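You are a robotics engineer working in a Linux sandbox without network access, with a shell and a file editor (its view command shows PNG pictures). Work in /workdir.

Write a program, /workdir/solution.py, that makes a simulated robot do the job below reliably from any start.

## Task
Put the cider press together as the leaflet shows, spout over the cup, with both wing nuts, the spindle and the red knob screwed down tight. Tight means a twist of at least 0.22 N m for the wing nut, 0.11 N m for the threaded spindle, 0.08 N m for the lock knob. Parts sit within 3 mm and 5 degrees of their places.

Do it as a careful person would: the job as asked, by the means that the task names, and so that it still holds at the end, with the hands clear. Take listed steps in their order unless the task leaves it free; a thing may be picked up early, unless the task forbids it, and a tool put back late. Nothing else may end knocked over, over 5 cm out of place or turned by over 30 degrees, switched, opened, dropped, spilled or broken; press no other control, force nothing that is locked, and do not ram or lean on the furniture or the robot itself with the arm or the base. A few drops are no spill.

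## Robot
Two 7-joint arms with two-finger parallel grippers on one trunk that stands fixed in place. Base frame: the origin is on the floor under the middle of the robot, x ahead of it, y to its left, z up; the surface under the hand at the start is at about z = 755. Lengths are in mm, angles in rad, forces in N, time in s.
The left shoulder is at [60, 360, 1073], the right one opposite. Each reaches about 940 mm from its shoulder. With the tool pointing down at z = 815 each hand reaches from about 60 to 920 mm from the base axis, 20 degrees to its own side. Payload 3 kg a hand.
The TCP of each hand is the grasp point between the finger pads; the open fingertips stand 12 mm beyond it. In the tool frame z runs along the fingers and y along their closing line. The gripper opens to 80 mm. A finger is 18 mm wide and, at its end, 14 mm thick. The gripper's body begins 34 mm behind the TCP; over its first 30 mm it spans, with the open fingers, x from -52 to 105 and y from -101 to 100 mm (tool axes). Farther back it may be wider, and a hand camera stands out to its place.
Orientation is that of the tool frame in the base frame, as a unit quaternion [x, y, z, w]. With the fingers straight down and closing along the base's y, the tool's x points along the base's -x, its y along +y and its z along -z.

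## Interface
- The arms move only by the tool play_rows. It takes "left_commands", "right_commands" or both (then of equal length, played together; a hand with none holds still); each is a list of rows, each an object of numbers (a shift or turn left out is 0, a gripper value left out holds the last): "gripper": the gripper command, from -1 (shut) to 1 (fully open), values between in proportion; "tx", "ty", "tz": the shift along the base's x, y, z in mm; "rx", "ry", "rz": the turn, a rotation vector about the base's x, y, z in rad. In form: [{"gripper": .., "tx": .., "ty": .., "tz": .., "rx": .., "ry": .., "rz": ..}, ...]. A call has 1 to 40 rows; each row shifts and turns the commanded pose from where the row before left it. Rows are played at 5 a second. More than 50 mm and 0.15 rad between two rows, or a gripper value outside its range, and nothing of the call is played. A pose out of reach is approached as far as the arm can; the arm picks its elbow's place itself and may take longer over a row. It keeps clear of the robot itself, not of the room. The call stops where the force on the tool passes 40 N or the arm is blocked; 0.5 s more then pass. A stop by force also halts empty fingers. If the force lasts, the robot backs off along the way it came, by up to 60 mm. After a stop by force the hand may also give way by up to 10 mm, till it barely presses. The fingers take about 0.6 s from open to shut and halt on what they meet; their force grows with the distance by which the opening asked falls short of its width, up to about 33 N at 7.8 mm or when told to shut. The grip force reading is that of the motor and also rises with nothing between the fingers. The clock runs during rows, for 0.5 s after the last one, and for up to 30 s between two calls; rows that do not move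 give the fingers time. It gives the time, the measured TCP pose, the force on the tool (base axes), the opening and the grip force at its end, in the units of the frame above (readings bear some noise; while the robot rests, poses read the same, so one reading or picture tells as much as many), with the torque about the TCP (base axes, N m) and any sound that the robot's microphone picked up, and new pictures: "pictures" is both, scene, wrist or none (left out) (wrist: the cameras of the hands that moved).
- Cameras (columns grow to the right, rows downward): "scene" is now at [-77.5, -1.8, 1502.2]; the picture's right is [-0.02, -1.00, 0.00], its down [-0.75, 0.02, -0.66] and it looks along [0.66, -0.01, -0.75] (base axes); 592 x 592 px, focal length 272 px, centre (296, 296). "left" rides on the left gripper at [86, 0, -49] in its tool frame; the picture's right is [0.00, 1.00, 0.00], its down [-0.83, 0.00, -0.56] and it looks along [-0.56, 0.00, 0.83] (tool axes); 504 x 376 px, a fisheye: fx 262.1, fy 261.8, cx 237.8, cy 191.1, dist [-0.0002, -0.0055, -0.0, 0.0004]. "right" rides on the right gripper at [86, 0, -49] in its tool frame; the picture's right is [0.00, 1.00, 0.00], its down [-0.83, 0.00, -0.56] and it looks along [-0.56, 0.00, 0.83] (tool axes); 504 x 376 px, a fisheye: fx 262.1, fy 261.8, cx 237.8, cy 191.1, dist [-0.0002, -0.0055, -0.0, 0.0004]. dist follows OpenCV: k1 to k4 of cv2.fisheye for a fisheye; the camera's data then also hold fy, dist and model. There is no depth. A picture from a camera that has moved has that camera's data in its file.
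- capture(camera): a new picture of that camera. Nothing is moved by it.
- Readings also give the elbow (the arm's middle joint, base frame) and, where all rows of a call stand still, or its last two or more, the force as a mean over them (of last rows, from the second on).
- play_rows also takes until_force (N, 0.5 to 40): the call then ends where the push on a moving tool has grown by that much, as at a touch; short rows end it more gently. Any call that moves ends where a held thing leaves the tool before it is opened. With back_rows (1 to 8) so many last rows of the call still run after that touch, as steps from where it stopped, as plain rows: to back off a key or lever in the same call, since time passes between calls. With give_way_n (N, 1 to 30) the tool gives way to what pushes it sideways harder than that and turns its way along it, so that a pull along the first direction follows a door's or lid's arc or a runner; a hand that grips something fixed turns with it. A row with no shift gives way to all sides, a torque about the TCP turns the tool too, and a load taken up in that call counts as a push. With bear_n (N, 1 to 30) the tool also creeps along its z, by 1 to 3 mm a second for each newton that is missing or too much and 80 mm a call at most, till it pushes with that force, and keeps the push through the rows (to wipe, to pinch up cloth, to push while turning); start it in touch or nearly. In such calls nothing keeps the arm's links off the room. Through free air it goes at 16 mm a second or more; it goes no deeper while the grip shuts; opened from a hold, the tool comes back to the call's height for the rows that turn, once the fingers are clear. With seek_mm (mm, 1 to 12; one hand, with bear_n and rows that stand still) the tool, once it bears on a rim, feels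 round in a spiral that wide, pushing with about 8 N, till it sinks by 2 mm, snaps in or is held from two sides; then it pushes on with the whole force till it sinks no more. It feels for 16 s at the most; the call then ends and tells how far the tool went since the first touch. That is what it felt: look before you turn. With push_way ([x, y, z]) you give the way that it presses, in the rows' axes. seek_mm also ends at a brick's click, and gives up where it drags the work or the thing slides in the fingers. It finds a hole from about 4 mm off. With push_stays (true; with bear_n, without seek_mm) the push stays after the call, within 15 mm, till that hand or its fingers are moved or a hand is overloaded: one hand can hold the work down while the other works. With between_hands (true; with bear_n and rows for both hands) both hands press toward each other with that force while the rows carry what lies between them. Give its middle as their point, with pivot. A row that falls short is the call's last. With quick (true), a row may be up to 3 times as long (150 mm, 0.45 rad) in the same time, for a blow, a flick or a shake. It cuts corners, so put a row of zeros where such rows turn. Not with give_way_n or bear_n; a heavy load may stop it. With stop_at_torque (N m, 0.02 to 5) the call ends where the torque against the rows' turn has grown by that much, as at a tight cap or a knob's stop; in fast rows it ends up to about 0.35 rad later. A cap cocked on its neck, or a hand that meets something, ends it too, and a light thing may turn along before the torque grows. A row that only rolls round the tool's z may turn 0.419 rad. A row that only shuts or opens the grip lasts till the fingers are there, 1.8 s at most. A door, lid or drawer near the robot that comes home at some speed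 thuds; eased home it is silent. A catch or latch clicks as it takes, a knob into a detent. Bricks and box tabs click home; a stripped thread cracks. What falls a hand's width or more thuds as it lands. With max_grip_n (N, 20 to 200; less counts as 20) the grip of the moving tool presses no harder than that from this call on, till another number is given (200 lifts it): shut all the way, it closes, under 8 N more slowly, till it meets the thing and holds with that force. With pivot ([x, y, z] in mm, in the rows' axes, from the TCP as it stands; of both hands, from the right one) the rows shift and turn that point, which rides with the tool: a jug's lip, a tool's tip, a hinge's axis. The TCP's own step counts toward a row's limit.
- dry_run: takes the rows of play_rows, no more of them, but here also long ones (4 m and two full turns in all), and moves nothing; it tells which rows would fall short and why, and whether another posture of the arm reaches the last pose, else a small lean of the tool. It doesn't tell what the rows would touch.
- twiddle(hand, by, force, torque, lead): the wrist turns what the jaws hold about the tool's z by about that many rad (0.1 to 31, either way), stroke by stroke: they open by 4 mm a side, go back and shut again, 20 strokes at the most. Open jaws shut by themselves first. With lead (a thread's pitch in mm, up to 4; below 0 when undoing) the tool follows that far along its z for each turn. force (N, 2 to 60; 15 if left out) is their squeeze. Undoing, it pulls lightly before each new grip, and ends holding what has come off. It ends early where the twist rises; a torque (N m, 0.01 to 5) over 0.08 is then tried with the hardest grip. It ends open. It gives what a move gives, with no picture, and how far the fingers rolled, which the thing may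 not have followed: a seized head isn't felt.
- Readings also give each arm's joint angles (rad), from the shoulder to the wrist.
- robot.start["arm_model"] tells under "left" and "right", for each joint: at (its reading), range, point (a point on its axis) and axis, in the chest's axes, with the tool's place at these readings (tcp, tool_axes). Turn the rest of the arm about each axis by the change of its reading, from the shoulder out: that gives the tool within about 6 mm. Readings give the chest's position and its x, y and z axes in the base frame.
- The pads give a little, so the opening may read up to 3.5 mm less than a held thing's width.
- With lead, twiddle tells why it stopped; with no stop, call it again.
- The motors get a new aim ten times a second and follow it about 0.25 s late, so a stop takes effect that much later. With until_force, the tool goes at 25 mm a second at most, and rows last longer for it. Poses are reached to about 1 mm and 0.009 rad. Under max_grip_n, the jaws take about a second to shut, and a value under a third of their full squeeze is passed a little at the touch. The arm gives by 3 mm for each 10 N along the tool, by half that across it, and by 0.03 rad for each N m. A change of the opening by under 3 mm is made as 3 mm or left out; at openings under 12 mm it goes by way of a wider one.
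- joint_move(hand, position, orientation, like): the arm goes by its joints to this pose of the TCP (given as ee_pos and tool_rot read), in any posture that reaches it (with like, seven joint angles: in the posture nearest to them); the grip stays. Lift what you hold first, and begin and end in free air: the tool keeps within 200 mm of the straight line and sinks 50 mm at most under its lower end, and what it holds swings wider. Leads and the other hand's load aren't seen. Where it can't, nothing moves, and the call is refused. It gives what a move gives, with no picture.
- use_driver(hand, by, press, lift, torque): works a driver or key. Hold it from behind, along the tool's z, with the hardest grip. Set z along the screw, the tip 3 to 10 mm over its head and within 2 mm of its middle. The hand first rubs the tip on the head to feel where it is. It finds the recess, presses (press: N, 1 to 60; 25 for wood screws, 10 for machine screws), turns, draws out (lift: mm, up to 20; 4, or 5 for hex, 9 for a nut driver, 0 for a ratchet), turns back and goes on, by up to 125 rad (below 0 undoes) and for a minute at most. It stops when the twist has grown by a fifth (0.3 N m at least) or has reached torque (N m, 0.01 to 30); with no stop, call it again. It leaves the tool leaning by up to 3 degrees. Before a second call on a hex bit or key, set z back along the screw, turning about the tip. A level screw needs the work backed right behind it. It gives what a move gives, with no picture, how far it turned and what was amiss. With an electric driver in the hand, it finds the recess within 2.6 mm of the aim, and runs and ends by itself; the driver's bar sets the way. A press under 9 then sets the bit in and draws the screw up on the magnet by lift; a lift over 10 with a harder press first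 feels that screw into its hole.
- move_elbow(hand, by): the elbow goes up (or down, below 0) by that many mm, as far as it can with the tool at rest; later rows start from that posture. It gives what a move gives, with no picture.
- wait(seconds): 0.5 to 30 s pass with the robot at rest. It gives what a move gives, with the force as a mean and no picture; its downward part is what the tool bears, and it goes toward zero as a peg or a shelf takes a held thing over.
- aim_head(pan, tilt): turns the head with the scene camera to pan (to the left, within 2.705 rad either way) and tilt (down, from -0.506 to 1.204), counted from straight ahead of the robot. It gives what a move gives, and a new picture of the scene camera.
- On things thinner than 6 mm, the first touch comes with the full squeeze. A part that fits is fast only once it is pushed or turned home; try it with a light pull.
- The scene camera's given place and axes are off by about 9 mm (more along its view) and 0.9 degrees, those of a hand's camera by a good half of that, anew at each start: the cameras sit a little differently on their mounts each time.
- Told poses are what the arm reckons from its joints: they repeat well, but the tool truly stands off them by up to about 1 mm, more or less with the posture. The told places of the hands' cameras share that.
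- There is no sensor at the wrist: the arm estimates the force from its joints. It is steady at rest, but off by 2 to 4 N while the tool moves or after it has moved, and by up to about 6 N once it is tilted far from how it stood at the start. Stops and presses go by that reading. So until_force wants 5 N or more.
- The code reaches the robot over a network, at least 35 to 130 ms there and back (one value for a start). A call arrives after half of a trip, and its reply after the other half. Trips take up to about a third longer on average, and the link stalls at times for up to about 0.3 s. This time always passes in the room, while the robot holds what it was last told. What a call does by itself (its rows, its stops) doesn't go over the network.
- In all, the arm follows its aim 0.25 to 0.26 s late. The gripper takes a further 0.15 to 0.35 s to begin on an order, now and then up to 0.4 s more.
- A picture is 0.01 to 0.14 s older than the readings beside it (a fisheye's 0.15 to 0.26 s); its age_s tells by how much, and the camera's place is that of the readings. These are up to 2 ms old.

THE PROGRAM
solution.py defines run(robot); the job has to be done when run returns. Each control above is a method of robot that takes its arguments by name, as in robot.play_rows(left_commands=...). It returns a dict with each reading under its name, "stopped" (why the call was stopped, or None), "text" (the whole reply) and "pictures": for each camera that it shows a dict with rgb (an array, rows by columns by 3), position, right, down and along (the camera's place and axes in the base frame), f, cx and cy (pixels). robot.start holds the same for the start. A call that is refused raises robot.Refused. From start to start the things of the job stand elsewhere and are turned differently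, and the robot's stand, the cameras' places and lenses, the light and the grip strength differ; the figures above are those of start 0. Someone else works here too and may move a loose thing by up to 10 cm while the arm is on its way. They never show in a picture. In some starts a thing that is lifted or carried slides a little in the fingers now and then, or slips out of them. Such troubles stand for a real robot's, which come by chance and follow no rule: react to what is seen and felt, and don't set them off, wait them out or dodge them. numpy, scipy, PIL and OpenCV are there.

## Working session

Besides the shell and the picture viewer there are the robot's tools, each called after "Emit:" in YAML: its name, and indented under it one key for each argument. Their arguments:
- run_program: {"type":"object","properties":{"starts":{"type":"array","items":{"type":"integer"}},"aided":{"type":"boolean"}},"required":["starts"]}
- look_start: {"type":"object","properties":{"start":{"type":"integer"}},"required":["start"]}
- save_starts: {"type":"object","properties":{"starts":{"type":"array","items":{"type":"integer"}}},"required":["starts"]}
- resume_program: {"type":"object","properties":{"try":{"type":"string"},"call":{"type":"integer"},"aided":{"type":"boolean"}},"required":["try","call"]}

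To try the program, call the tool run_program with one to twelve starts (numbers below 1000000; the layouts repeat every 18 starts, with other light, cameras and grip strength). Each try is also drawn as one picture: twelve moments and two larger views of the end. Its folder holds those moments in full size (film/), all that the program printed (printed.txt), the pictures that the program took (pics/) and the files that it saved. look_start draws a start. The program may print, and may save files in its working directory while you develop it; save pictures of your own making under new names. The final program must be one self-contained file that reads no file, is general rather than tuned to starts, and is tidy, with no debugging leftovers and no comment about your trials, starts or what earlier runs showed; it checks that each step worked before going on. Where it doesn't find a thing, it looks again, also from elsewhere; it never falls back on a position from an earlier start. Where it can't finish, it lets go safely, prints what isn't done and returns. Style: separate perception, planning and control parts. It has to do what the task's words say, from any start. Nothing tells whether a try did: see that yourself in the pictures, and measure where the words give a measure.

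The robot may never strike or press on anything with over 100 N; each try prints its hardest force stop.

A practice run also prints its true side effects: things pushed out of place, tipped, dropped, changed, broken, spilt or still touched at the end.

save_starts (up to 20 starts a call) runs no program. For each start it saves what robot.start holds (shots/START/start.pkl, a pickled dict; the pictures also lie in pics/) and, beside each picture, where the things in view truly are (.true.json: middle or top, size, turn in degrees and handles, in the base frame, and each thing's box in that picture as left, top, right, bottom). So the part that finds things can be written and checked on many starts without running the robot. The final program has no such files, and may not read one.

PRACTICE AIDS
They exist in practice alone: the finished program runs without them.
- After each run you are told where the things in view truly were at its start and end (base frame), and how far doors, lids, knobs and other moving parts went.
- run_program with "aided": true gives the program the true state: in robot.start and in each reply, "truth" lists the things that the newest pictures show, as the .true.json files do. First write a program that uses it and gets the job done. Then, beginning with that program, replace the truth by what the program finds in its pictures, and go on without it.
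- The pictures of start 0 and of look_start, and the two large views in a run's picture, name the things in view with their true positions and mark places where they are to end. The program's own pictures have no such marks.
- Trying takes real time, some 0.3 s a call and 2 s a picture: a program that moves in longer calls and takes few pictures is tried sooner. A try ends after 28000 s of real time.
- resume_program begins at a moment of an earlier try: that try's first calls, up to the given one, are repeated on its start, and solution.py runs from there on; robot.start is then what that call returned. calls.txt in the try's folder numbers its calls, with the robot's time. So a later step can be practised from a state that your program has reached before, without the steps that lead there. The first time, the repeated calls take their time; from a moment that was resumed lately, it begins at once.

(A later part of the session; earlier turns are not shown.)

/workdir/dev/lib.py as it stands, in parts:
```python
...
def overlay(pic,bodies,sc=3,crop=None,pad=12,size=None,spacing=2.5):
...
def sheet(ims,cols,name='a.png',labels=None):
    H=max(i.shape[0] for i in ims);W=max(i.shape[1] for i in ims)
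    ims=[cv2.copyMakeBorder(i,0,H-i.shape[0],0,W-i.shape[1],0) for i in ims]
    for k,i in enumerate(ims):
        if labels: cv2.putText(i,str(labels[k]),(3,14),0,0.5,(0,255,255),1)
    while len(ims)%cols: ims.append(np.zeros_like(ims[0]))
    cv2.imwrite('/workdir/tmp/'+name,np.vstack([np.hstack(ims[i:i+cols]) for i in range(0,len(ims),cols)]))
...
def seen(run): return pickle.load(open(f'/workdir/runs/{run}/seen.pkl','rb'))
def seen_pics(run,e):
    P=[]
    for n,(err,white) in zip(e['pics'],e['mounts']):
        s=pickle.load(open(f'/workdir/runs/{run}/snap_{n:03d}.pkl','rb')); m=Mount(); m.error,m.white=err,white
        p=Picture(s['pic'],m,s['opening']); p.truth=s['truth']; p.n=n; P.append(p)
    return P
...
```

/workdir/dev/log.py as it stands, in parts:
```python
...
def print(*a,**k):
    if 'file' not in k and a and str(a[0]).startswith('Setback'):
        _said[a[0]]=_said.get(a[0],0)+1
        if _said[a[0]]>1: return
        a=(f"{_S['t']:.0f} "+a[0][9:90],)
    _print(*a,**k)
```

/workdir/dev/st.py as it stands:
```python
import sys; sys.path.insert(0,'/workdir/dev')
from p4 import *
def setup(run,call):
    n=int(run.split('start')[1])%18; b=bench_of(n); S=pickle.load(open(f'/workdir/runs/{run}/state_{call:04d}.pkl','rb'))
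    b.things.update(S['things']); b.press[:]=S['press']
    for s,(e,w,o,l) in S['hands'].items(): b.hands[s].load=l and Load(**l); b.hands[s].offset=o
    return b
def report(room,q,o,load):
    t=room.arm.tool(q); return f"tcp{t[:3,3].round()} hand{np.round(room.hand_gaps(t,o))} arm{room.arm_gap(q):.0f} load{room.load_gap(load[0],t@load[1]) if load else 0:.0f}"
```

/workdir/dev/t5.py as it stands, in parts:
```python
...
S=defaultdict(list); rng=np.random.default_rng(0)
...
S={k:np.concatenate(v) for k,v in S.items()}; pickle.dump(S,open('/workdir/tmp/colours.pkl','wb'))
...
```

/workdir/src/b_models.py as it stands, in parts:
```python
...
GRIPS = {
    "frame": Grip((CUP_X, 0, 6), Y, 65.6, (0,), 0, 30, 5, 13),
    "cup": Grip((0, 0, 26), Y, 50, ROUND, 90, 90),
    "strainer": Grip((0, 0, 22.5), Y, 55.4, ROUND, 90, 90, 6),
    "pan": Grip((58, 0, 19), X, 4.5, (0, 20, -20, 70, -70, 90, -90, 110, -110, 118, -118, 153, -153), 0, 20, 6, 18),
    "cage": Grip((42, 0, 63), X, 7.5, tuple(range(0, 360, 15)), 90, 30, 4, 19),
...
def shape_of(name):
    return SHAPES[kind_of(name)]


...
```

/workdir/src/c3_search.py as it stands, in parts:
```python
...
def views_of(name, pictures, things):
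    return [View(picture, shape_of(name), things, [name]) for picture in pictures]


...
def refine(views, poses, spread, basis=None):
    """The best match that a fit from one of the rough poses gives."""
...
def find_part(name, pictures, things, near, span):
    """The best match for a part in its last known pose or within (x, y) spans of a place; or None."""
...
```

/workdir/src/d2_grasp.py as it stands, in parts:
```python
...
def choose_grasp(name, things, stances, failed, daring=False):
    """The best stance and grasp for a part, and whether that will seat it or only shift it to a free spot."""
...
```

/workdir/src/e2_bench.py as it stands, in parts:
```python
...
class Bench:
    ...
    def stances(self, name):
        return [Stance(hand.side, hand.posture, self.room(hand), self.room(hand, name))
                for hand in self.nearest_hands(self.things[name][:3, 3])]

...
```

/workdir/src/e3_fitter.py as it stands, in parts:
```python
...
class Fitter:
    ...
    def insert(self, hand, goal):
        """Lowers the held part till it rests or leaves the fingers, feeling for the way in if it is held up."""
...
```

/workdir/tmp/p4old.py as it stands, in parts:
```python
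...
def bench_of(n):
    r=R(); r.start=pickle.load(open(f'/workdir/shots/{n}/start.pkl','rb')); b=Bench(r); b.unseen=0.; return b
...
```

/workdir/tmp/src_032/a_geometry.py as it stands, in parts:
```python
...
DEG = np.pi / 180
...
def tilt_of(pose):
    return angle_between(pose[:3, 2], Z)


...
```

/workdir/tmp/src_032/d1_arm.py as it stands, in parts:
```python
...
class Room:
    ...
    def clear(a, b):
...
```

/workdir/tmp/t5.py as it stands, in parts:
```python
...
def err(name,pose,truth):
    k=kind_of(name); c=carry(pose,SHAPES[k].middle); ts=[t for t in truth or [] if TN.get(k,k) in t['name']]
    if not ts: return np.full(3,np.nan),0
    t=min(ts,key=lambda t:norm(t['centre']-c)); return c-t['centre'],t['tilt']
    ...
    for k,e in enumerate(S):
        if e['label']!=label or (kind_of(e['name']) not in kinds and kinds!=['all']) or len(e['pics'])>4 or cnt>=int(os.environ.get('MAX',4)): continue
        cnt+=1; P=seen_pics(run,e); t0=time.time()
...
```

```bash
cd /workdir; grep -h "GRASP spindle" runs/032_start{6,14,4,17}/log.txt runs/031_start{13,1,2,10}/log.txt | cut -c1-150; cat > tmp/t19.py <<'E'
import sys; sys.path.insert(0,'/workdir/dev')
from st import *
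for run in sys.argv[1:]:
    name,things,post=pickle.load(open(f'/workdir/runs/{run}/plan_spindle.pkl','rb')); b=bench_of(int(run.split('start')[1])); 
    for k,e in enumerate(seen(run)):
        if e['label']=='find' and e['name']=='spindle' and len(e['pics'])==2 and e['pose'] is not None: break
    b.things.clear(); b.things.update(e['things']); b.things['spindle']=e['pose']; out=[]
    for ml in (90,110):
        GRIPS['spindle'].most_lean=ml; c=choose_grasp('spindle',b.things,stances(b,'spindle'),[]); out.append(c and (c[0].side,c[2],np.round(c[1].style,1).tolist(),round(c[1].cost,1)))
    print(run,out,flush=True)
E
(python3 tmp/t19.py 032_start{6,14,4,17,0,3} & python3 tmp/t19.py 032_start{5,8,12,15,16} 031_start13; wait)
```

```text
 772.0 GRASP spindle None 4.8s
 825.6 GRASP spindle right seat=False cost20.7 [ 4.1 44.9 45.   0. ] w10.6 o21.6 out[[0.0, 0.0, 73.0]] 5.3s
 875.9 GRASP spindle right seat=True cost6.0 [-80   1   0] w25.9 o41.0 out[[0.0, 0.0, 73.0]] 1.3s
 646.2 GRASP spindle right seat=False cost10.5 [-0.5  7.5 30.   0. ] w31.5 o42.5 out[[0.0, 0.0, 73.0]] 4.4s
 692.2 GRASP spindle left seat=True cost6.3 [70  0  0] w25.9 o41.0 out[[0.0, 0.0, 73.0]] 1.7s
 809.4 GRASP spindle right seat=True cost15.3 [-100    1    0] w25.8 o41.0 out[[0.0, 0.0, 73.0]] 0.4s
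 785.2 GRASP spindle right seat=False cost12.4 [ 4.7 44.9 15.   0. ] w10.5 o21.5 out[[0.0, 0.0, 73.0]] 4.8s
 835.5 GRASP spindle left seat=True cost9.1 [90  0  0] w26.1 o41.0 out[[0.0, 0.0, 73.0]] 2.9s
 941.7 GRASP spindle right seat=False cost15.2 [  6.9 -32.4 -15.    0. ] w26.5 o37.5 out[[0.0, 0.0, 73.0]] 8.1s
 971.1 GRASP spindle right seat=False cost13.1 [  6.4 -44.9   0.  -12. ] w7.9 o18.9 out[[0.0, 0.0, 73.0]] 7.5s
1001.0 GRASP spindle right seat=False cost13.6 [  6.3 -44.9   0.  -12. ] w7.9 o18.9 out[[0.0, 0.0, 73.0]] 8.0s
1032.1 GRASP spindle right seat=False cost15.2 [  6.8 -32.4 -15.    0. ] w26.5 o37.5 out[[0.0, 0.0, 73.0]] 7.8s
1064.2 GRASP spindle right seat=False cost16.0 [ 3.8 20.  45.   0. ] w42.4 o53.4 out[[0.0, 0.0, 73.0]] 7.6s
1116.5 GRASP spindle left seat=True cost5.1 [80  0  0] w25.9 o41.0 out[[0.0, 0.0, 73.0]] 0.9s
 756.1 GRASP spindle right seat=True cost8.8 [-70   1   0] w26.3 o31.8 out[[0.0, 0.0, 85.0]] 1.5s
 781.5 GRASP spindle right seat=True cost9.0 [-80   1   0] w26.2 o41.0 out[[0.0, 0.0, 85.0]] 1.7s
 887.7 GRASP spindle right seat=True cost6.0 [-30   1   0] w26.0 o41.0 out[[0.0, 0.0, 69.0]] 1.9s
 810.7 GRASP spindle right seat=True cost7.2 [90  0  0] w26.2 o41.0 out[[0.0, 0.0, 85.0]] 1.2s
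032_start5 [('right', True, [70, 0, 0], np.float64(11.0)), ('right', True, [70, 0, 0], np.float64(10.9))]
032_start8 [('right', True, [-90, 1, 0], np.float64(15.7)), ('right', True, [-90, 1, 0], np.float64(15.5))]
032_start12 [('left', True, [60, 0, 0], np.float64(7.3)), ('left', True, [60, 0, 0], np.float64(7.2))]
032_start15 [('right', True, [-60, 1, 0], np.float64(8.1)), ('right', True, [-60, 1, 0], np.float64(8.0))]
032_start6 [None, None]
032_start16 [('left', True, [90, 0, 0], np.float64(9.5)), ('left', True, [90, 0, 0], np.float64(9.4))]
032_start14 [('right', False, [-0.5, 7.5, 30.0, 0.0, 28.0], np.float64(11.9)), ('right', False, [-0.5, 7.5, 30.0, 0.0, 28.0], np.float64(11.9))]
031_start13 [('left', False, [3.9, 20.0, 45.0, 0.0, 28.0], np.float64(17.4)), ('left', False, [3.9, 20.0, 45.0, 0.0, 28.0], np.float64(17.4))]
032_start4 [('right', False, [3.3, 7.5, 0.0, 0.0, 28.0], np.float64(8.1)), ('right', True, [-100, 1, 0], np.float64(16.6))]
032_start17 [('right', False, [4.7, 44.9, 15.0, 0.0, 28.0], np.float64(13.5)), ('right', False, [4.7, 44.9, 15.0, 0.0, 28.0], np.float64(13.5))]
032_start0 [('left', True, [-80, 1, 0], np.float64(9.4)), ('left', True, [-80, 1, 0], np.float64(9.2))]
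032_start3 [('right', False, [4.3, 20.0, 15.0, 0.0, 28.0], np.float64(10.8)), ('right', False, [4.3, 20.0, 15.0, 0.0, 28.0], np.float64(10.8))]
```

```bash
cd /workdir; sed -e "s/031_start/032_start/; s/ or len(e\['pics'\])>4//" tmp/t5.py > tmp/t5b.py; (MAX=26 python3 tmp/t5b.py find all 0 3 4 5 6 7 > tmp/o1.txt 2>&1 & MAX=26 python3 tmp/t5b.py find all 8 12 14 15 16 17 > tmp/o2.txt 2>&1; wait); cat tmp/o1.txt tmp/o2.txt
```

```text
0 7 knob [0.9 1.3 0.3] t0/0 => [1.2 0.5 5.1] t158/0 c1.5 e0.61 2.4s
7 128 nut 1 [ 0.4 -0.6  0.2] t90/90 => [ 0.3 -0.6  1.7] t126/90 c1.9 e0.59 2.4s
15 7 knob [-0.6 -2.1  0. ] t0/0 => [-0.  -1.5  6.6] t150/0 c1.8 e0.55 2.2s
15 9 nut 1 [-0.3 -2.   0.1] t90/90 => [-0.8 -1.4  0.2] t90/90 c1.3 e0.62 7.7s
```

```bash
cd /workdir; cat > tmp/t20.py <<'E'
import sys; sys.path.insert(0,'/workdir/tmp')
from t5 import *
run='032_start7'; S=seen(run); e=S[128]; P=seen_pics(run,e); m=find_part(e['name'],P,e['things'],*e['args']); V=views_of('nut 1',P,e['things'])
o=refine(V,[e['pose']],(1,1,1,.03,.03,.03)); print('old',tilt_of(o.pose)/DEG,o.colour,o.edges,o.score); print('new',tilt_of(m.pose)/DEG,m.colour,m.edges,m.score)
ims=[overlay(p,[(shape_of('nut'),x.pose)],crop=0,size=340,spacing=3,pad=10) for x in(o,m) for p in P]
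for n in (0,15):
    run=f'032_start{n}'; S=seen(run); e=S[7]; P=seen_pics(run,e); m=find_part('knob',P,e['things'],*e['args']); V=views_of('knob',P,e['things'])
    o=refine(V,[e['pose']],(1,1,1,.001,.001,.03)); print('survey',o.score,m.score,tilt_of(m.pose)/DEG)
    e=[x for x in S[12:] if x['label']=='find' and x['name']=='knob'][0]; P=seen_pics(run,e); T=dict(e['things']); T['knob']=m.pose
    c=find_part('knob',P,T,*e['args']); print('close',err('knob',c.pose,P[-1].truth),tilt_of(c.pose)/DEG,c.score, refine(views_of('knob',P,T),[m.pose],(4,4,4,.2,.2,.3)).score)
sheet(ims,4)
E
python3 tmp/t20.py
```

```text
old 89.9236884407667 1.8552612269726825 0.6616773802317123 2.9582575998048606
new 125.78369418874753 1.870395890437181 0.5870930954838194 3.0422354795703015
survey 1.5919903644791304 2.1751044501185635 158.20664513130384
close (array([0.27, 0.97, 0.28]), 0) 0.0003648091969659113 2.0702870088876897 1.6202274380487482
survey 1.4817216830091269 2.6275254197156697 149.90098140053567
close (array([-0.33, -1.06,  0.03]), 0) 0.0015145448768345158 2.7175152724461378 1.9498240662493869
```

View /workdir/tmp/a.png

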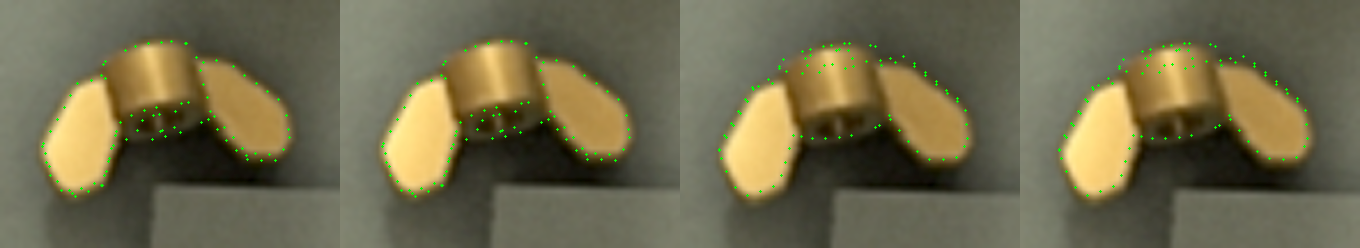

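```bash
cd /workdir; wc -l src/*; cat dev/build.sh
```

```text
   190 src/a_geometry.py
   196 src/b_models.py
    58 src/c0_colour.py
   233 src/c1_fit.py
    42 src/c2_board.py
   350 src/c3_search.py
   287 src/d1_arm.py
   384 src/d2_grasp.py
   161 src/e1_hand.py
   224 src/e2_bench.py
   300 src/e3_fitter.py
    88 src/f_job.py
  2513 total
#!/bin/sh
cd /workdir; cat src/*.py "$@" > solution.py; python3 -m py_compile solution.py
```

```bash
cd /workdir; sh dev/build.sh; python3 dev/lint.py solution.py | grep -v "unused local"; awk 'length>120{print FILENAME": "FNR": "length}' src/*.py; cat dev/log.py; cat src/f_job.py src/e3_fitter.py
```

```text
unknown attrs set()


# ---------------- dev logging
import pickle, time, traceback, copy
np.set_printoptions(precision=1,suppress=True,linewidth=200)
_L=open('log.txt','w'); _S=dict(n=0,pic=0,t=0.0,truth={},link=None,bench=None); _SEEN=[]
def _log(*a): print(f"{_S['t']:6.1f}",*a,file=_L,flush=True)
_call=Link.call
def _logged(self,control,**a):
    _S['n']+=1; _S['link']=self
    _S.setdefault('t0',time.time()); _S.setdefault('n0',_S['n'])
    if time.time()-_S['t0']>globals().get('REAL',3300) or _S['n']-_S['n0']>1600: raise RuntimeError('watchdog')
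    try: r=_call(self,control,**a)
    except Setback as e: _log(f"  #{_S['n']} REFUSED {control} {e}"); _S['n']-=1; raise
    R=self.readings; _S['t']=R['time_s']
    if r.get('truth'): _S['truth']=r['truth']
    if control=='capture': return r
    if control!='wait':
        skip=('_ee_pos','_tool_rot','_wrist','_opening','_finger','_joint angles','_elbow','chest','head pan','time_s','joints allow')
        extra=[l for l in r['text'].split('\n') if l.strip() and not any(s in l.split(':')[0] for s in skip)]
        h=a.get('hand') or ('left' if 'left_commands' in a else 'right')
        o={k:v for k,v in a.items() if k in('until_force','seek_mm','stop_at_torque','bear_n','give_way_n')}
        rows=a.get(h+'_commands') or []; tot=np.array([sum(x.get(k,0) for x in rows) for k in('tx','ty','tz')]); rot=np.array([sum(x.get(k,0) for x in rows) for k in('rx','ry','rz')])/DEG
        _log(f"  #{_S['n']} {control[:4]} {h[0]}",*([tot] if tot.any() else []),*(['R',rot] if abs(rot).max()>.5 else []),*o,f"-> {np.array(R[h+'_ee_pos'])} F{np.array(R[h+'_wrist_force'])} Tz{R[h+'_wrist_torque'][2]} o{R[h+'_opening']} q7={R[h+'_joint angles'][6]:.2f}",*([f"Q{R[h+'_joint angles']}"] if control=='joint_move' else []),*[e[:150] for e in extra])
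    return r
Link.call=_logged
_look=Hand.look
def _look2(self):
    p=_look(self); p.n=_S['pic']; _S['pic']+=1; d=self.link.readings['pictures'][self.side]
    pickle.dump(dict(pic=d,side=self.side,opening=p.opening,truth=_S['truth'],call=_S['n'],t=_S['t']),open(f'snap_{p.n:03d}.pkl','wb')); return p
Hand.look=_look2
_TN={'cup':'juice cup','beam':'cross beam','frame':'press frame'}
def _err(name,pose):
    k=kind_of(name); c=carry(pose,SHAPES[k].middle); ts=[t for t in _S['truth'] or [] if _TN.get(k,k) in t['name']]
    if not ts: return ''
    t=min(ts,key=lambda t:norm(t['centre']-c)); return f"err{c-t['centre']} tilt{t['tilt']}"
def _wrap(fn,label,parse):
    def w(*a,**k):
        t0=time.process_time(); name,pics,things=parse(a); before=dict(things); m=fn(*a,**k)
        _SEEN.append(dict(label=label,name=name,pics=[p.n for p in pics],pose=m and m.pose,things=before,mounts=[(p.mount.error,p.mount.white) for p in pics],t=_S['t'],args=[x for x in a if isinstance(x,(np.ndarray,tuple))],members=list(_S['bench'].press)))
        pickle.dump(_SEEN,open('seen.pkl','wb'))
        _log(f"[{len(_SEEN)-1}] {label} {name} p{[p.n for p in pics]}",'NONE' if m is None else f"{carry(m.pose,shape_of(name).middle)} y{yaw_of(m.pose)/DEG:.1f} t{tilt_of(m.pose)/DEG:.1f} c{m.colour:.1f} e{m.edges:.2f} s{m.seen:.1f} {_err(name,m.pose)}",f'{time.process_time()-t0:.1f}s')
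        return m
    return w
find_part=_wrap(find_part,'find',lambda a:a[:3]); track=_wrap(track,'track',lambda a:a[:3])
track_press=_wrap(track_press,'press',lambda a:('frame',a[0],a[1])); find_held=_wrap(find_held,'held',lambda a:(a[0],[a[1]],a[2]))
_cg=choose_grasp
def choose_grasp(name,things,stances,failed,daring=False):
    t0=time.process_time(); c=_cg(name,things,stances,failed,daring)
    _log('GRASP',name,c and f"{c[0].side} seat={c[2]} cost{c[1].cost:.1f} {np.round(c[1].style,1)} w{c[1].width:.1f} o{c[1].opening:.1f} out{np.round(c[1].way_out).tolist()}",f'{time.process_time()-t0:.1f}s')
    pickle.dump((name,dict(things),{s.side:s.posture for s in stances}),open(f"plan_{name.replace(' ','')}.pkl",'wb')); return c
def _step(cls,name):
    fn=getattr(cls,name)
    def w(self,*a,**k):
        arg=[x if isinstance(x,str) else (x.load.name if x.load else x.side) for x in a if isinstance(x,(str,Hand))]
        if name in('fetch','seat','screw','lay_down','draw_frame','recover'):
            b=self.bench; pickle.dump(dict(things=dict(b.things),press=list(b.press),hands={s:(h.mount.error,h.mount.white,h.offset,h.load and dict(h.load.__dict__)) for s,h in b.hands.items()}),open(f"state_{_S['n']:04d}.pkl",'wb'))
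        _log('==',name,*arg,f"(call {_S['n']})")
        try: r=fn(self,*a,**k)
        except Setback as e:
            if not hasattr(e,'told'): e.told=1; _log('SETBACK',e)
            raise
        if name in('misfit',): _log('   misfit %.1f mm %.1f deg'%(r[0],r[1]/DEG))
        if name=='aim': _log('   aim',(r-a[0].pose)[:3,3],rotation_between(a[0].pose,r)/DEG,'held',a[0].load.held[:3,3],a[0].load.held[:3,2]*100)
        return r
    setattr(cls,name,w)
for _n in('drag','fetch','seat','screw','lay_down','draw_frame','recover','aim','insert','tighten_winged','tighten_round','peek'): _step(Fitter,_n)
for _n in('survey','misfit'): _step(Scout,_n)
_binit=Bench.__init__
def _binit2(self,robot): _binit(self,robot); _S['bench']=self
Bench.__init__=_binit2
_run=run
def run(robot):
    t0=time.time()
    try: _run(robot)
    except Exception: print(traceback.format_exc()[-350:]); _log(traceback.format_exc())
    print('sim %.0f real %.0f cpu %.0f'%(_S['t'],time.time()-t0,time.process_time()))
_said={}
_print=print
def print(*a,**k):
    if 'file' not in k and a and str(a[0]).startswith('Setback'):
        _said[a[0]]=_said.get(a[0],0)+1
        if _said[a[0]]>1: return
        a=(f"{_S['t']:.0f} "+a[0][9:90],)
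    _print(*a,**k)


# ======================================================================================
# The job
# ======================================================================================

PATIENCE = 800.0  # in s, with one step


def persist(fitter, step, tries):
    """Calls a step till it returns True, recovering from setbacks; gives whether it did so in its tries and time."""
    bench = fitter.bench
    until = bench.link.readings["time_s"] + PATIENCE
    for hand in bench.hands.values():
        hand.arm.shunned.clear()
    for _ in range(tries):
        if bench.link.readings["time_s"] > until:
            break
        try:
            if step():
                return True
        except Setback as setback:
            print(f"Setback: {setback}.")
            with suppress(Setback):
                fitter.recover()
    return False


def clear_away(fitter, name, pull):
    """Does what comes next to get a part out of the frame's way; gives whether it is out of it."""
    if fitter.bench.holder:
        fitter.lay_down(fitter.bench.holder)
    elif name in fitter.things and in_the_way(name, fitter.things, pull):
        fitter.fetch(name)
    else:
        return True
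    return False


def bring_within_reach(fitter):
    """Draws the frame nearer if no arm could screw over its middle."""
    pull = pull_needed([hand.arm for hand in fitter.bench.hands.values()], fitter.things)
    if pull.any():
        place = fitter.things["frame"][:3, 3] + pull
        for name in ("nut 1", "nut 2", "knob", "cup", "strainer", "disc"):
            persist(fitter, partial(clear_away, fitter, name, pull), 8)
        persist(fitter, partial(fitter.draw_frame, place), 3)


def advance(fitter, name):
    """Does what comes next for a part; gives whether the part is done with."""
    bench, hand = fitter.bench, fitter.bench.holder
    if bench.press_lost:
        fitter.scout.find_press()
    if name in bench.press:
        if SEATS[name].pitch:
            fitter.fasten(name)
        return True
    if hand is None:
        fitter.fetch(name)
    elif hand.load.name == name and hand.load.for_seat and hand.load.tries < 3:
        fitter.seat(hand)
    else:
        fitter.lay_down(hand)
    return False


def stand_back(fitter):
    """Puts down what is still held and takes the hands away from the work."""
    bench = fitter.bench
    if bench.holder:
        fitter.lay_down(bench.holder)
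    for hand in bench.hands.values():
        bench.park(hand)
    return True


def run(robot):
    bench = Bench(robot)
    scout = Scout(bench)
    fitter = Fitter(bench, scout)
    undone = list(SEATS)
    if persist(fitter, lambda: scout.survey() or True, 3):
        bring_within_reach(fitter)
        while undone and persist(fitter, partial(advance, fitter, undone[0]), 24):
            undone.pop(0)
        persist(fitter, partial(stand_back, fitter), 4)
    print(f"Not done: {', '.join(undone)}." if undone else "The press is put together.")


# ======================================================================================
# Control: taking, seating and screwing the parts
# ======================================================================================

NUT_TWIST, SLIP_TWIST = 0.55, 0.12  # in N m, as the arm reads them


class Fitter:
    """The handwork. Each step checks its result and raises a Setback if that is not as it should be."""

    def __init__(self, bench, scout):
        self.bench, self.scout, self.things = bench, scout, bench.things
        self.failed = []  # tool poses at which the part in question could not be taken

    def approach(self, hand, name, plan):
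        """Takes the fingers near a part for a grasp or a drag, following it by sight; gives the pose to go on to."""
        things = self.things
        aim = inverse(things[name]) @ plan.tool
        hand.grip(plan.opening)
        self.failed.append(plan.tool)
        self.bench.go(hand, plan.posture)
        for back in (30, 0):
            match = track(name, [hand.look()], things, (3, 3, 0.5, 0.01, 0.01, 0.04))
            ensure(match.credible and norm(match.pose[:3, 3] - things[name][:3, 3]) < 8, f"the {name} has moved")
            things[name] = match.pose
            if back:
                unhindered(hand.line(things[name] @ aim @ shift(0, 0, -back), 120))
        return things[name] @ aim

    def close_on(self, hand, name, grasp):
        """Shuts the fingers on a part; gives its pose in the hand."""
        goal = self.approach(hand, name, grasp)
        grazing = self.bench.room(hand).tip_gap(grasp.tool, grasp.opening) < 1.5
        touched = hand.line(moved(goal, 3 * grazing * Z), until_force=7)
        if grazing and not touched:
            touched = hand.slide(-5.5 * Z, 7, until_force=7)
        ensure(norm(hand.pose[:3, 3] - goal[:3, 3]) < 3.5, f"the fingers met something on the way to the {name}")
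        if touched and grazing:
            hand.slide(0.7 * Z)
        if hand.grip(0):  # a part that is wedged against the ground needs room to turn between the pads
            hand.slide(1.5 * Z)
            unhindered(hand.grip(0))
        ensure(-4.5 < hand.opening - grasp.width < 4 and hand.opening > 1.5, f"the fingers missed the {name}")
        short = (inverse(hand.pose) @ goal)[:3, 3]
        return moved(grasp.held, short * (1, 0, 1))

    def fetch(self, name):
        """Takes a part up, or does what has to come before that."""
        bench, things = self.bench, self.things
        self.scout.locate(name)
        depth = depth_on_thread(name, things)
        if (np.array(off_seat(name, things, depth)) < ((6, 12 * DEG) if depth > 2 else (2.5, 5 * DEG))).all():
            return self.note_seated(name)
        choice = choose_grasp(name, things, bench.stances(name), self.failed)
        if choice is None and self.drag(name):
            return
        choice = choice or choose_grasp(name, things, bench.stances(name), self.failed, daring=True)
        if choice is None:
            self.failed.clear()
            raise Setback(f"the {name} cannot be grasped as it lies")
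        stance, grasp, for_seat = choice
        hand = bench.hands[stance.side]
        held = self.close_on(hand, name, grasp)
        hand.load = Load(name, held, hand.opening, grasp.opening, for_seat, things.pop(name))
        for step in grasp.way_out:
            unhindered(hand.slide(step, 100))
        self.scout.measure_load(hand)
        self.failed.clear()

    def drag(self, name):
        """Draws a part out of a corner in which it cannot be grasped; gives whether there was a way to."""
        drags = [(plan_drag(stance, name, self.things[name]), stance.side) for stance in self.bench.stances(name)]
        drag, side = min(drags, key=lambda option: option[0].cost if option[0] else np.inf)
        if drag is None:
            return False
        hand = self.bench.hands[side]
        goal = self.approach(hand, name, drag)
        unhindered(hand.line(moved(goal, 3 * Z), until_force=7))
        ensure(hand.slide(-18 * Z, until_force=6), f"the finger missed the {name}")
        hand.slide(-2 * Z)
        stopped = hand.slide(drag.way, 25)
        self.things[name] = moved(self.things[name], (hand.pose - goal)[:3, 3] * (1, 1, 0))
        hand.slide(7 * Z)
        unhindered(hand.slide(-APPROACH * hand.pose[:3, 2], 120) or stopped)
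        return True

    def let_go(self, hand):
        load, hand.load = hand.load, None
        self.things[load.name] = hand.pose @ load.held
        hand.grip(load.opening)
        unhindered(hand.slide(-RETREAT * hand.pose[:3, 2], 120))

    def lay_down(self, hand):
        """Puts the held part on a free spot of the board."""
        bench, load = self.bench, hand.load
        room, shoulders = bench.room(hand), [each.arm.shoulder for each in bench.hands.values()]
        attitudes = load.lay, DOWN @ load.held, hand.pose @ load.held
        spots = (resting_poses(room, load.name, attitude, self.things["board"], shoulders, count)
                 for count in (6, 40) for attitude in attitudes)
        settings = (best_setting(room, poses, load.held, load.opening, HOVER, hand.posture) for poses in spots)
        setting = next(filter(None, settings), None)
        ensure(setting, f"there is nowhere to put the {load.name} down")
        bench.go(hand, setting.posture)
        ensure(still_held(hand), f"the {load.name} has slipped out")
        hand.line(moved(setting.part @ inverse(load.held), -10 * Z), until_force=6)
        wide = min(load.opening + 25, WIDE_OPEN)  # so that a part that topples is not caught between the pads
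        if np.isfinite(crowding(room, [moved(hand.pose, Z), hand.pose @ shift(0, 0, -RETREAT)], wide)):
            load.opening = wide
        self.let_go(hand)

    def peek(self, hand):
        """Measures the press from beside it, for a part that hides it when it is held right over it."""
        here, seat = hand.pose, seat_of(hand.load.name, self.things)
        sides = [moved(here, by * here[:3, 1]) for by in (110, -110)]
        sides = [side for side in sides if hand.arm.follow(hand.posture, side) is not None]
        ensure(sides, f"the seat of the {hand.load.name} cannot be looked at")
        unhindered(hand.line(min(sides, key=lambda side: norm(side[:3, 3] - hand.arm.shoulder))))
        self.scout.measure_press([self.scout.measure_load(hand)], seat[:3, 3])
        unhindered(hand.line(here))

    def aim(self, hand):
        """Measures the held part and its seat in one picture; gives the tool pose that brings them together."""
        name, things = hand.load.name, self.things
        seat, picture = SEATS[name], self.scout.measure_load(hand)
        if not seat.hidden:
            self.scout.measure_press([picture], seat_of(name, things)[:3, 3])
            match = track(seat.host, [picture], things, (0.7, 0.7, 0.05, 0.001, 0.001, 0.004))
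            if match.edges > 0.3:
                things[seat.host] = match.pose
        return seating_tool(hand.pose, hand.load.held, seat_of(name, things), seat.period)

    def hover(self, hand):
        """Brings the held part right over its seat; gives the tool pose that seats it."""
        bench, load = self.bench, hand.load
        lead_in = SEATS[load.name].lead_in
        for _ in range(3):
            setting = best_setting(bench.room(hand), seat_poses(load.name, self.things), load.held, load.opening,
                                   lead_in + HOVER, hand.posture)
            load.for_seat = setting is not None
            ensure(setting, f"the {load.name} cannot be seated as it is held")
            bench.go(hand, setting.posture)
            if SEATS[load.name].hidden:
                self.peek(hand)
            goal = self.aim(hand)
            if norm((goal - hand.pose)[:2, 3]) < 10 and norm(rotation_between(hand.pose, goal)) < 10 * DEG:
                break
        else:
            raise Setback(f"the {load.name} does not lie still in the hand")
        for height in (10, 6, 4):
            unhindered(hand.line(moved(goal, (lead_in + height) * Z), 60))
            goal = self.aim(hand)
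            if norm((goal - hand.pose)[:2, 3]) < 0.5 and norm(rotation_between(hand.pose, goal)) < 1 * DEG:
                break
        else:
            unhindered(hand.line(moved(goal, (lead_in + 2.5) * Z), 60))
        return goal

    def insert(self, hand, goal):
        """Lowers the held part till it rests or leaves the fingers, feeling for the way in if it is held up."""
        name = hand.load.name

        def held_up():
            return still_held(hand) and hand.pose[2, 3] - goal[2, 3] > (4.5 if SEATS[name].pitch else 2.5)

        def lower():
            hand.slide((goal[2, 3] - 5 - hand.pose[2, 3]) * Z, until_force=6)

        lower()
        for _ in range(2):
            if held_up():
                hand.rows([np.zeros(6)] * 2, bear_n=8, seek_mm=4, push_way=[0, 0, -1])
            if held_up():
                lower()
        ensure(not held_up(), f"the {name} does not go in")

    def seat(self, hand):
        name = hand.load.name
        hand.load.tries += 1
        self.insert(hand, self.hover(hand))
        self.let_go(hand)
        self.things[name] = on_seat(name, self.things)
        ensure(self.scout.is_seated(name, hand), f"the {name} is not in its place")
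        self.note_seated(name)

    def note_seated(self, name):
        self.things[name] = on_seat(name, self.things, depth_on_thread(name, self.things), SEATS[name].pitch == 0)
        self.bench.press.append(name)

    def fasten(self, name):
        """Screws a part down; if that goes wrong, the press and the part have to be found anew."""
        try:
            self.screw(name)
        except Setback:
            self.bench.press.remove(name)
            self.bench.press_lost = True
            raise

    def screw(self, name):
        bench, things, turning = self.bench, self.things, TURNINGS[kind_of(name)]
        plans = [(*turning_posture(hand.arm, name, things[name]), hand) for hand in bench.hands.values()]
        posture, cost, hand = min(plans, key=lambda plan: plan[1] + plan[2].parked)
        ensure(np.isfinite(cost), f"the {name} is out of reach for screwing")
        hand.grip(turning.opening)
        bench.go(hand, posture)
        for _ in range(2):
            self.scout.measure_press([hand.look()], things[name][:3, 3])
            over = carry(things[name], (0, 0, turning.height + HOVER))
            unhindered(hand.line(pose_of((aligning(hand.pose[:3, 2], -Z) @ hand.pose)[:3, :3], over), 60))
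        unhindered(hand.roll(hand.stroke_left))
        idle = hand.twist
        across = (yaw_of(things[name]) - yaw_of(hand.pose)) % np.pi
        unhindered(hand.roll(-(across if kind_of(name) == "nut" else turning.stroke)))
        ensure(not hand.slide(-HOVER * Z, until_force=8), f"the fingers met something on the way to the {name}")
        if kind_of(name) == "nut":
            self.tighten_winged(hand, name, idle)
        else:
            self.tighten_round(hand, name)
        hand.grip(turning.opening)
        things[name] = on_seat(name, things, SEATS[name].travel)
        unhindered(hand.slide(45 * Z, 120))
        ensure(self.scout.is_seated(name, hand, SEATS[name].travel), f"the {name} is not all the way down")

    def strokes(self, hand, name, count):
        """Turns a part clockwise; gives after each stroke, with the fingers still shut, whether torque stopped it."""
        seat, turning = SEATS[name], TURNINGS[kind_of(name)]
        rest = seat.travel - depth_on_thread(name, self.things)
        for k in range(count):
            if k:
                hand.grip(turning.opening)
                unhindered(hand.roll(hand.stroke_left - turning.stroke))
            unhindered(hand.grip(0))
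            ensure(hand.opening > turning.width - 5, f"the fingers missed the {name}")
            sink = min(seat.pitch * hand.stroke_left / (2 * np.pi), rest)
            rest -= sink
            yield bool(hand.roll(hand.stroke_left, sink, stop_at_torque=0.6))

    def tighten_winged(self, hand, name, idle):
        """Screws a nut on till its twist rises, then draws it tight in small steps."""
        twists = [idle]
        for stopped in self.strokes(hand, name, strokes_needed(name) + 6):
            free = np.median(twists)
            for _ in range(int((hand.stroke_left + 0.6) / (4 * DEG)) if stopped or hand.twist > free + 0.2 else 0):
                if hand.twist < free + NUT_TWIST:
                    unhindered(hand.roll(4 * DEG))
            if hand.twist >= free + NUT_TWIST:
                self.things[name] = shift(*self.things[name][:3, 3]) @ turn(Z, yaw_of(hand.pose) + 0.8)
                return
            twists.append(hand.twist)
        raise Setback(f"the {name} does not draw tight")

    def tighten_round(self, hand, name):
        """Screws a round part down its whole thread, and on till the pads have twice been felt to slip on it."""
        needed, slips = strokes_needed(name), 0
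        for k, stopped in enumerate(self.strokes(hand, name, needed + 9), 1):
            if k >= needed:
                loaded = hand.twist
                hand.grip(TURNINGS[kind_of(name)].opening)
                slips += stopped or loaded - hand.twist > SLIP_TWIST
            if slips == 2:
                return
        raise Setback(f"the {name} does not draw tight")

    def draw_frame(self, place):
        """Draws the frame toward a place by its lip; gives whether it was there already."""
        bench, things = self.bench, self.things
        pull = (place - things["frame"][:3, 3]) * (1, 1, 0)
        if norm(pull) < 7:
            return True
        for stance in bench.stances("frame"):
            grasp = best_grasp(stance, proper_grasps(stance.room, "frame", things["frame"]), [[pull]], lambda _: 0)
            if grasp:
                hand = bench.hands[stance.side]
                held = self.close_on(hand, "frame", grasp)
                stopped = hand.slide(pull, 25)
                things["frame"] = righted(hand.pose @ held, GRIPS["frame"].contact)
                hand.grip(grasp.opening)
                unhindered(hand.slide(-APPROACH * hand.pose[:3, 2], 120) or stopped)
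                self.scout.measure_press([hand.look()], things["frame"][:3, 3])
                return False
        raise Setback("the frame cannot be grasped")

    def recover(self):
        """Brings the hands into free air after a setback, and notes a part that has slipped out."""
        self.bench.link.call("wait", seconds=1.0)
        for hand in self.bench.hands.values():
            if hand.load and not still_held(hand):
                load, hand.load = hand.load, None
                self.things[load.name] = hand.pose @ load.held
                self.things[load.name][2, 3] = self.things["board"][2, 3] + 10
            if hand.parked:
                continue
            if not hand.load:
                hand.grip(min(hand.opening + 14, WIDE_OPEN) if hand.reading("finger_force") > 8 else hand.opening)
            room = self.bench.room(hand)
            for _ in range(5):
                if room.gap(hand.posture, hand.opening, hand.load and hand.load.body) > 15:
                    break
                hand.slide(22 * (Z if hand.load else -hand.pose[:3, 2]), 100)
```

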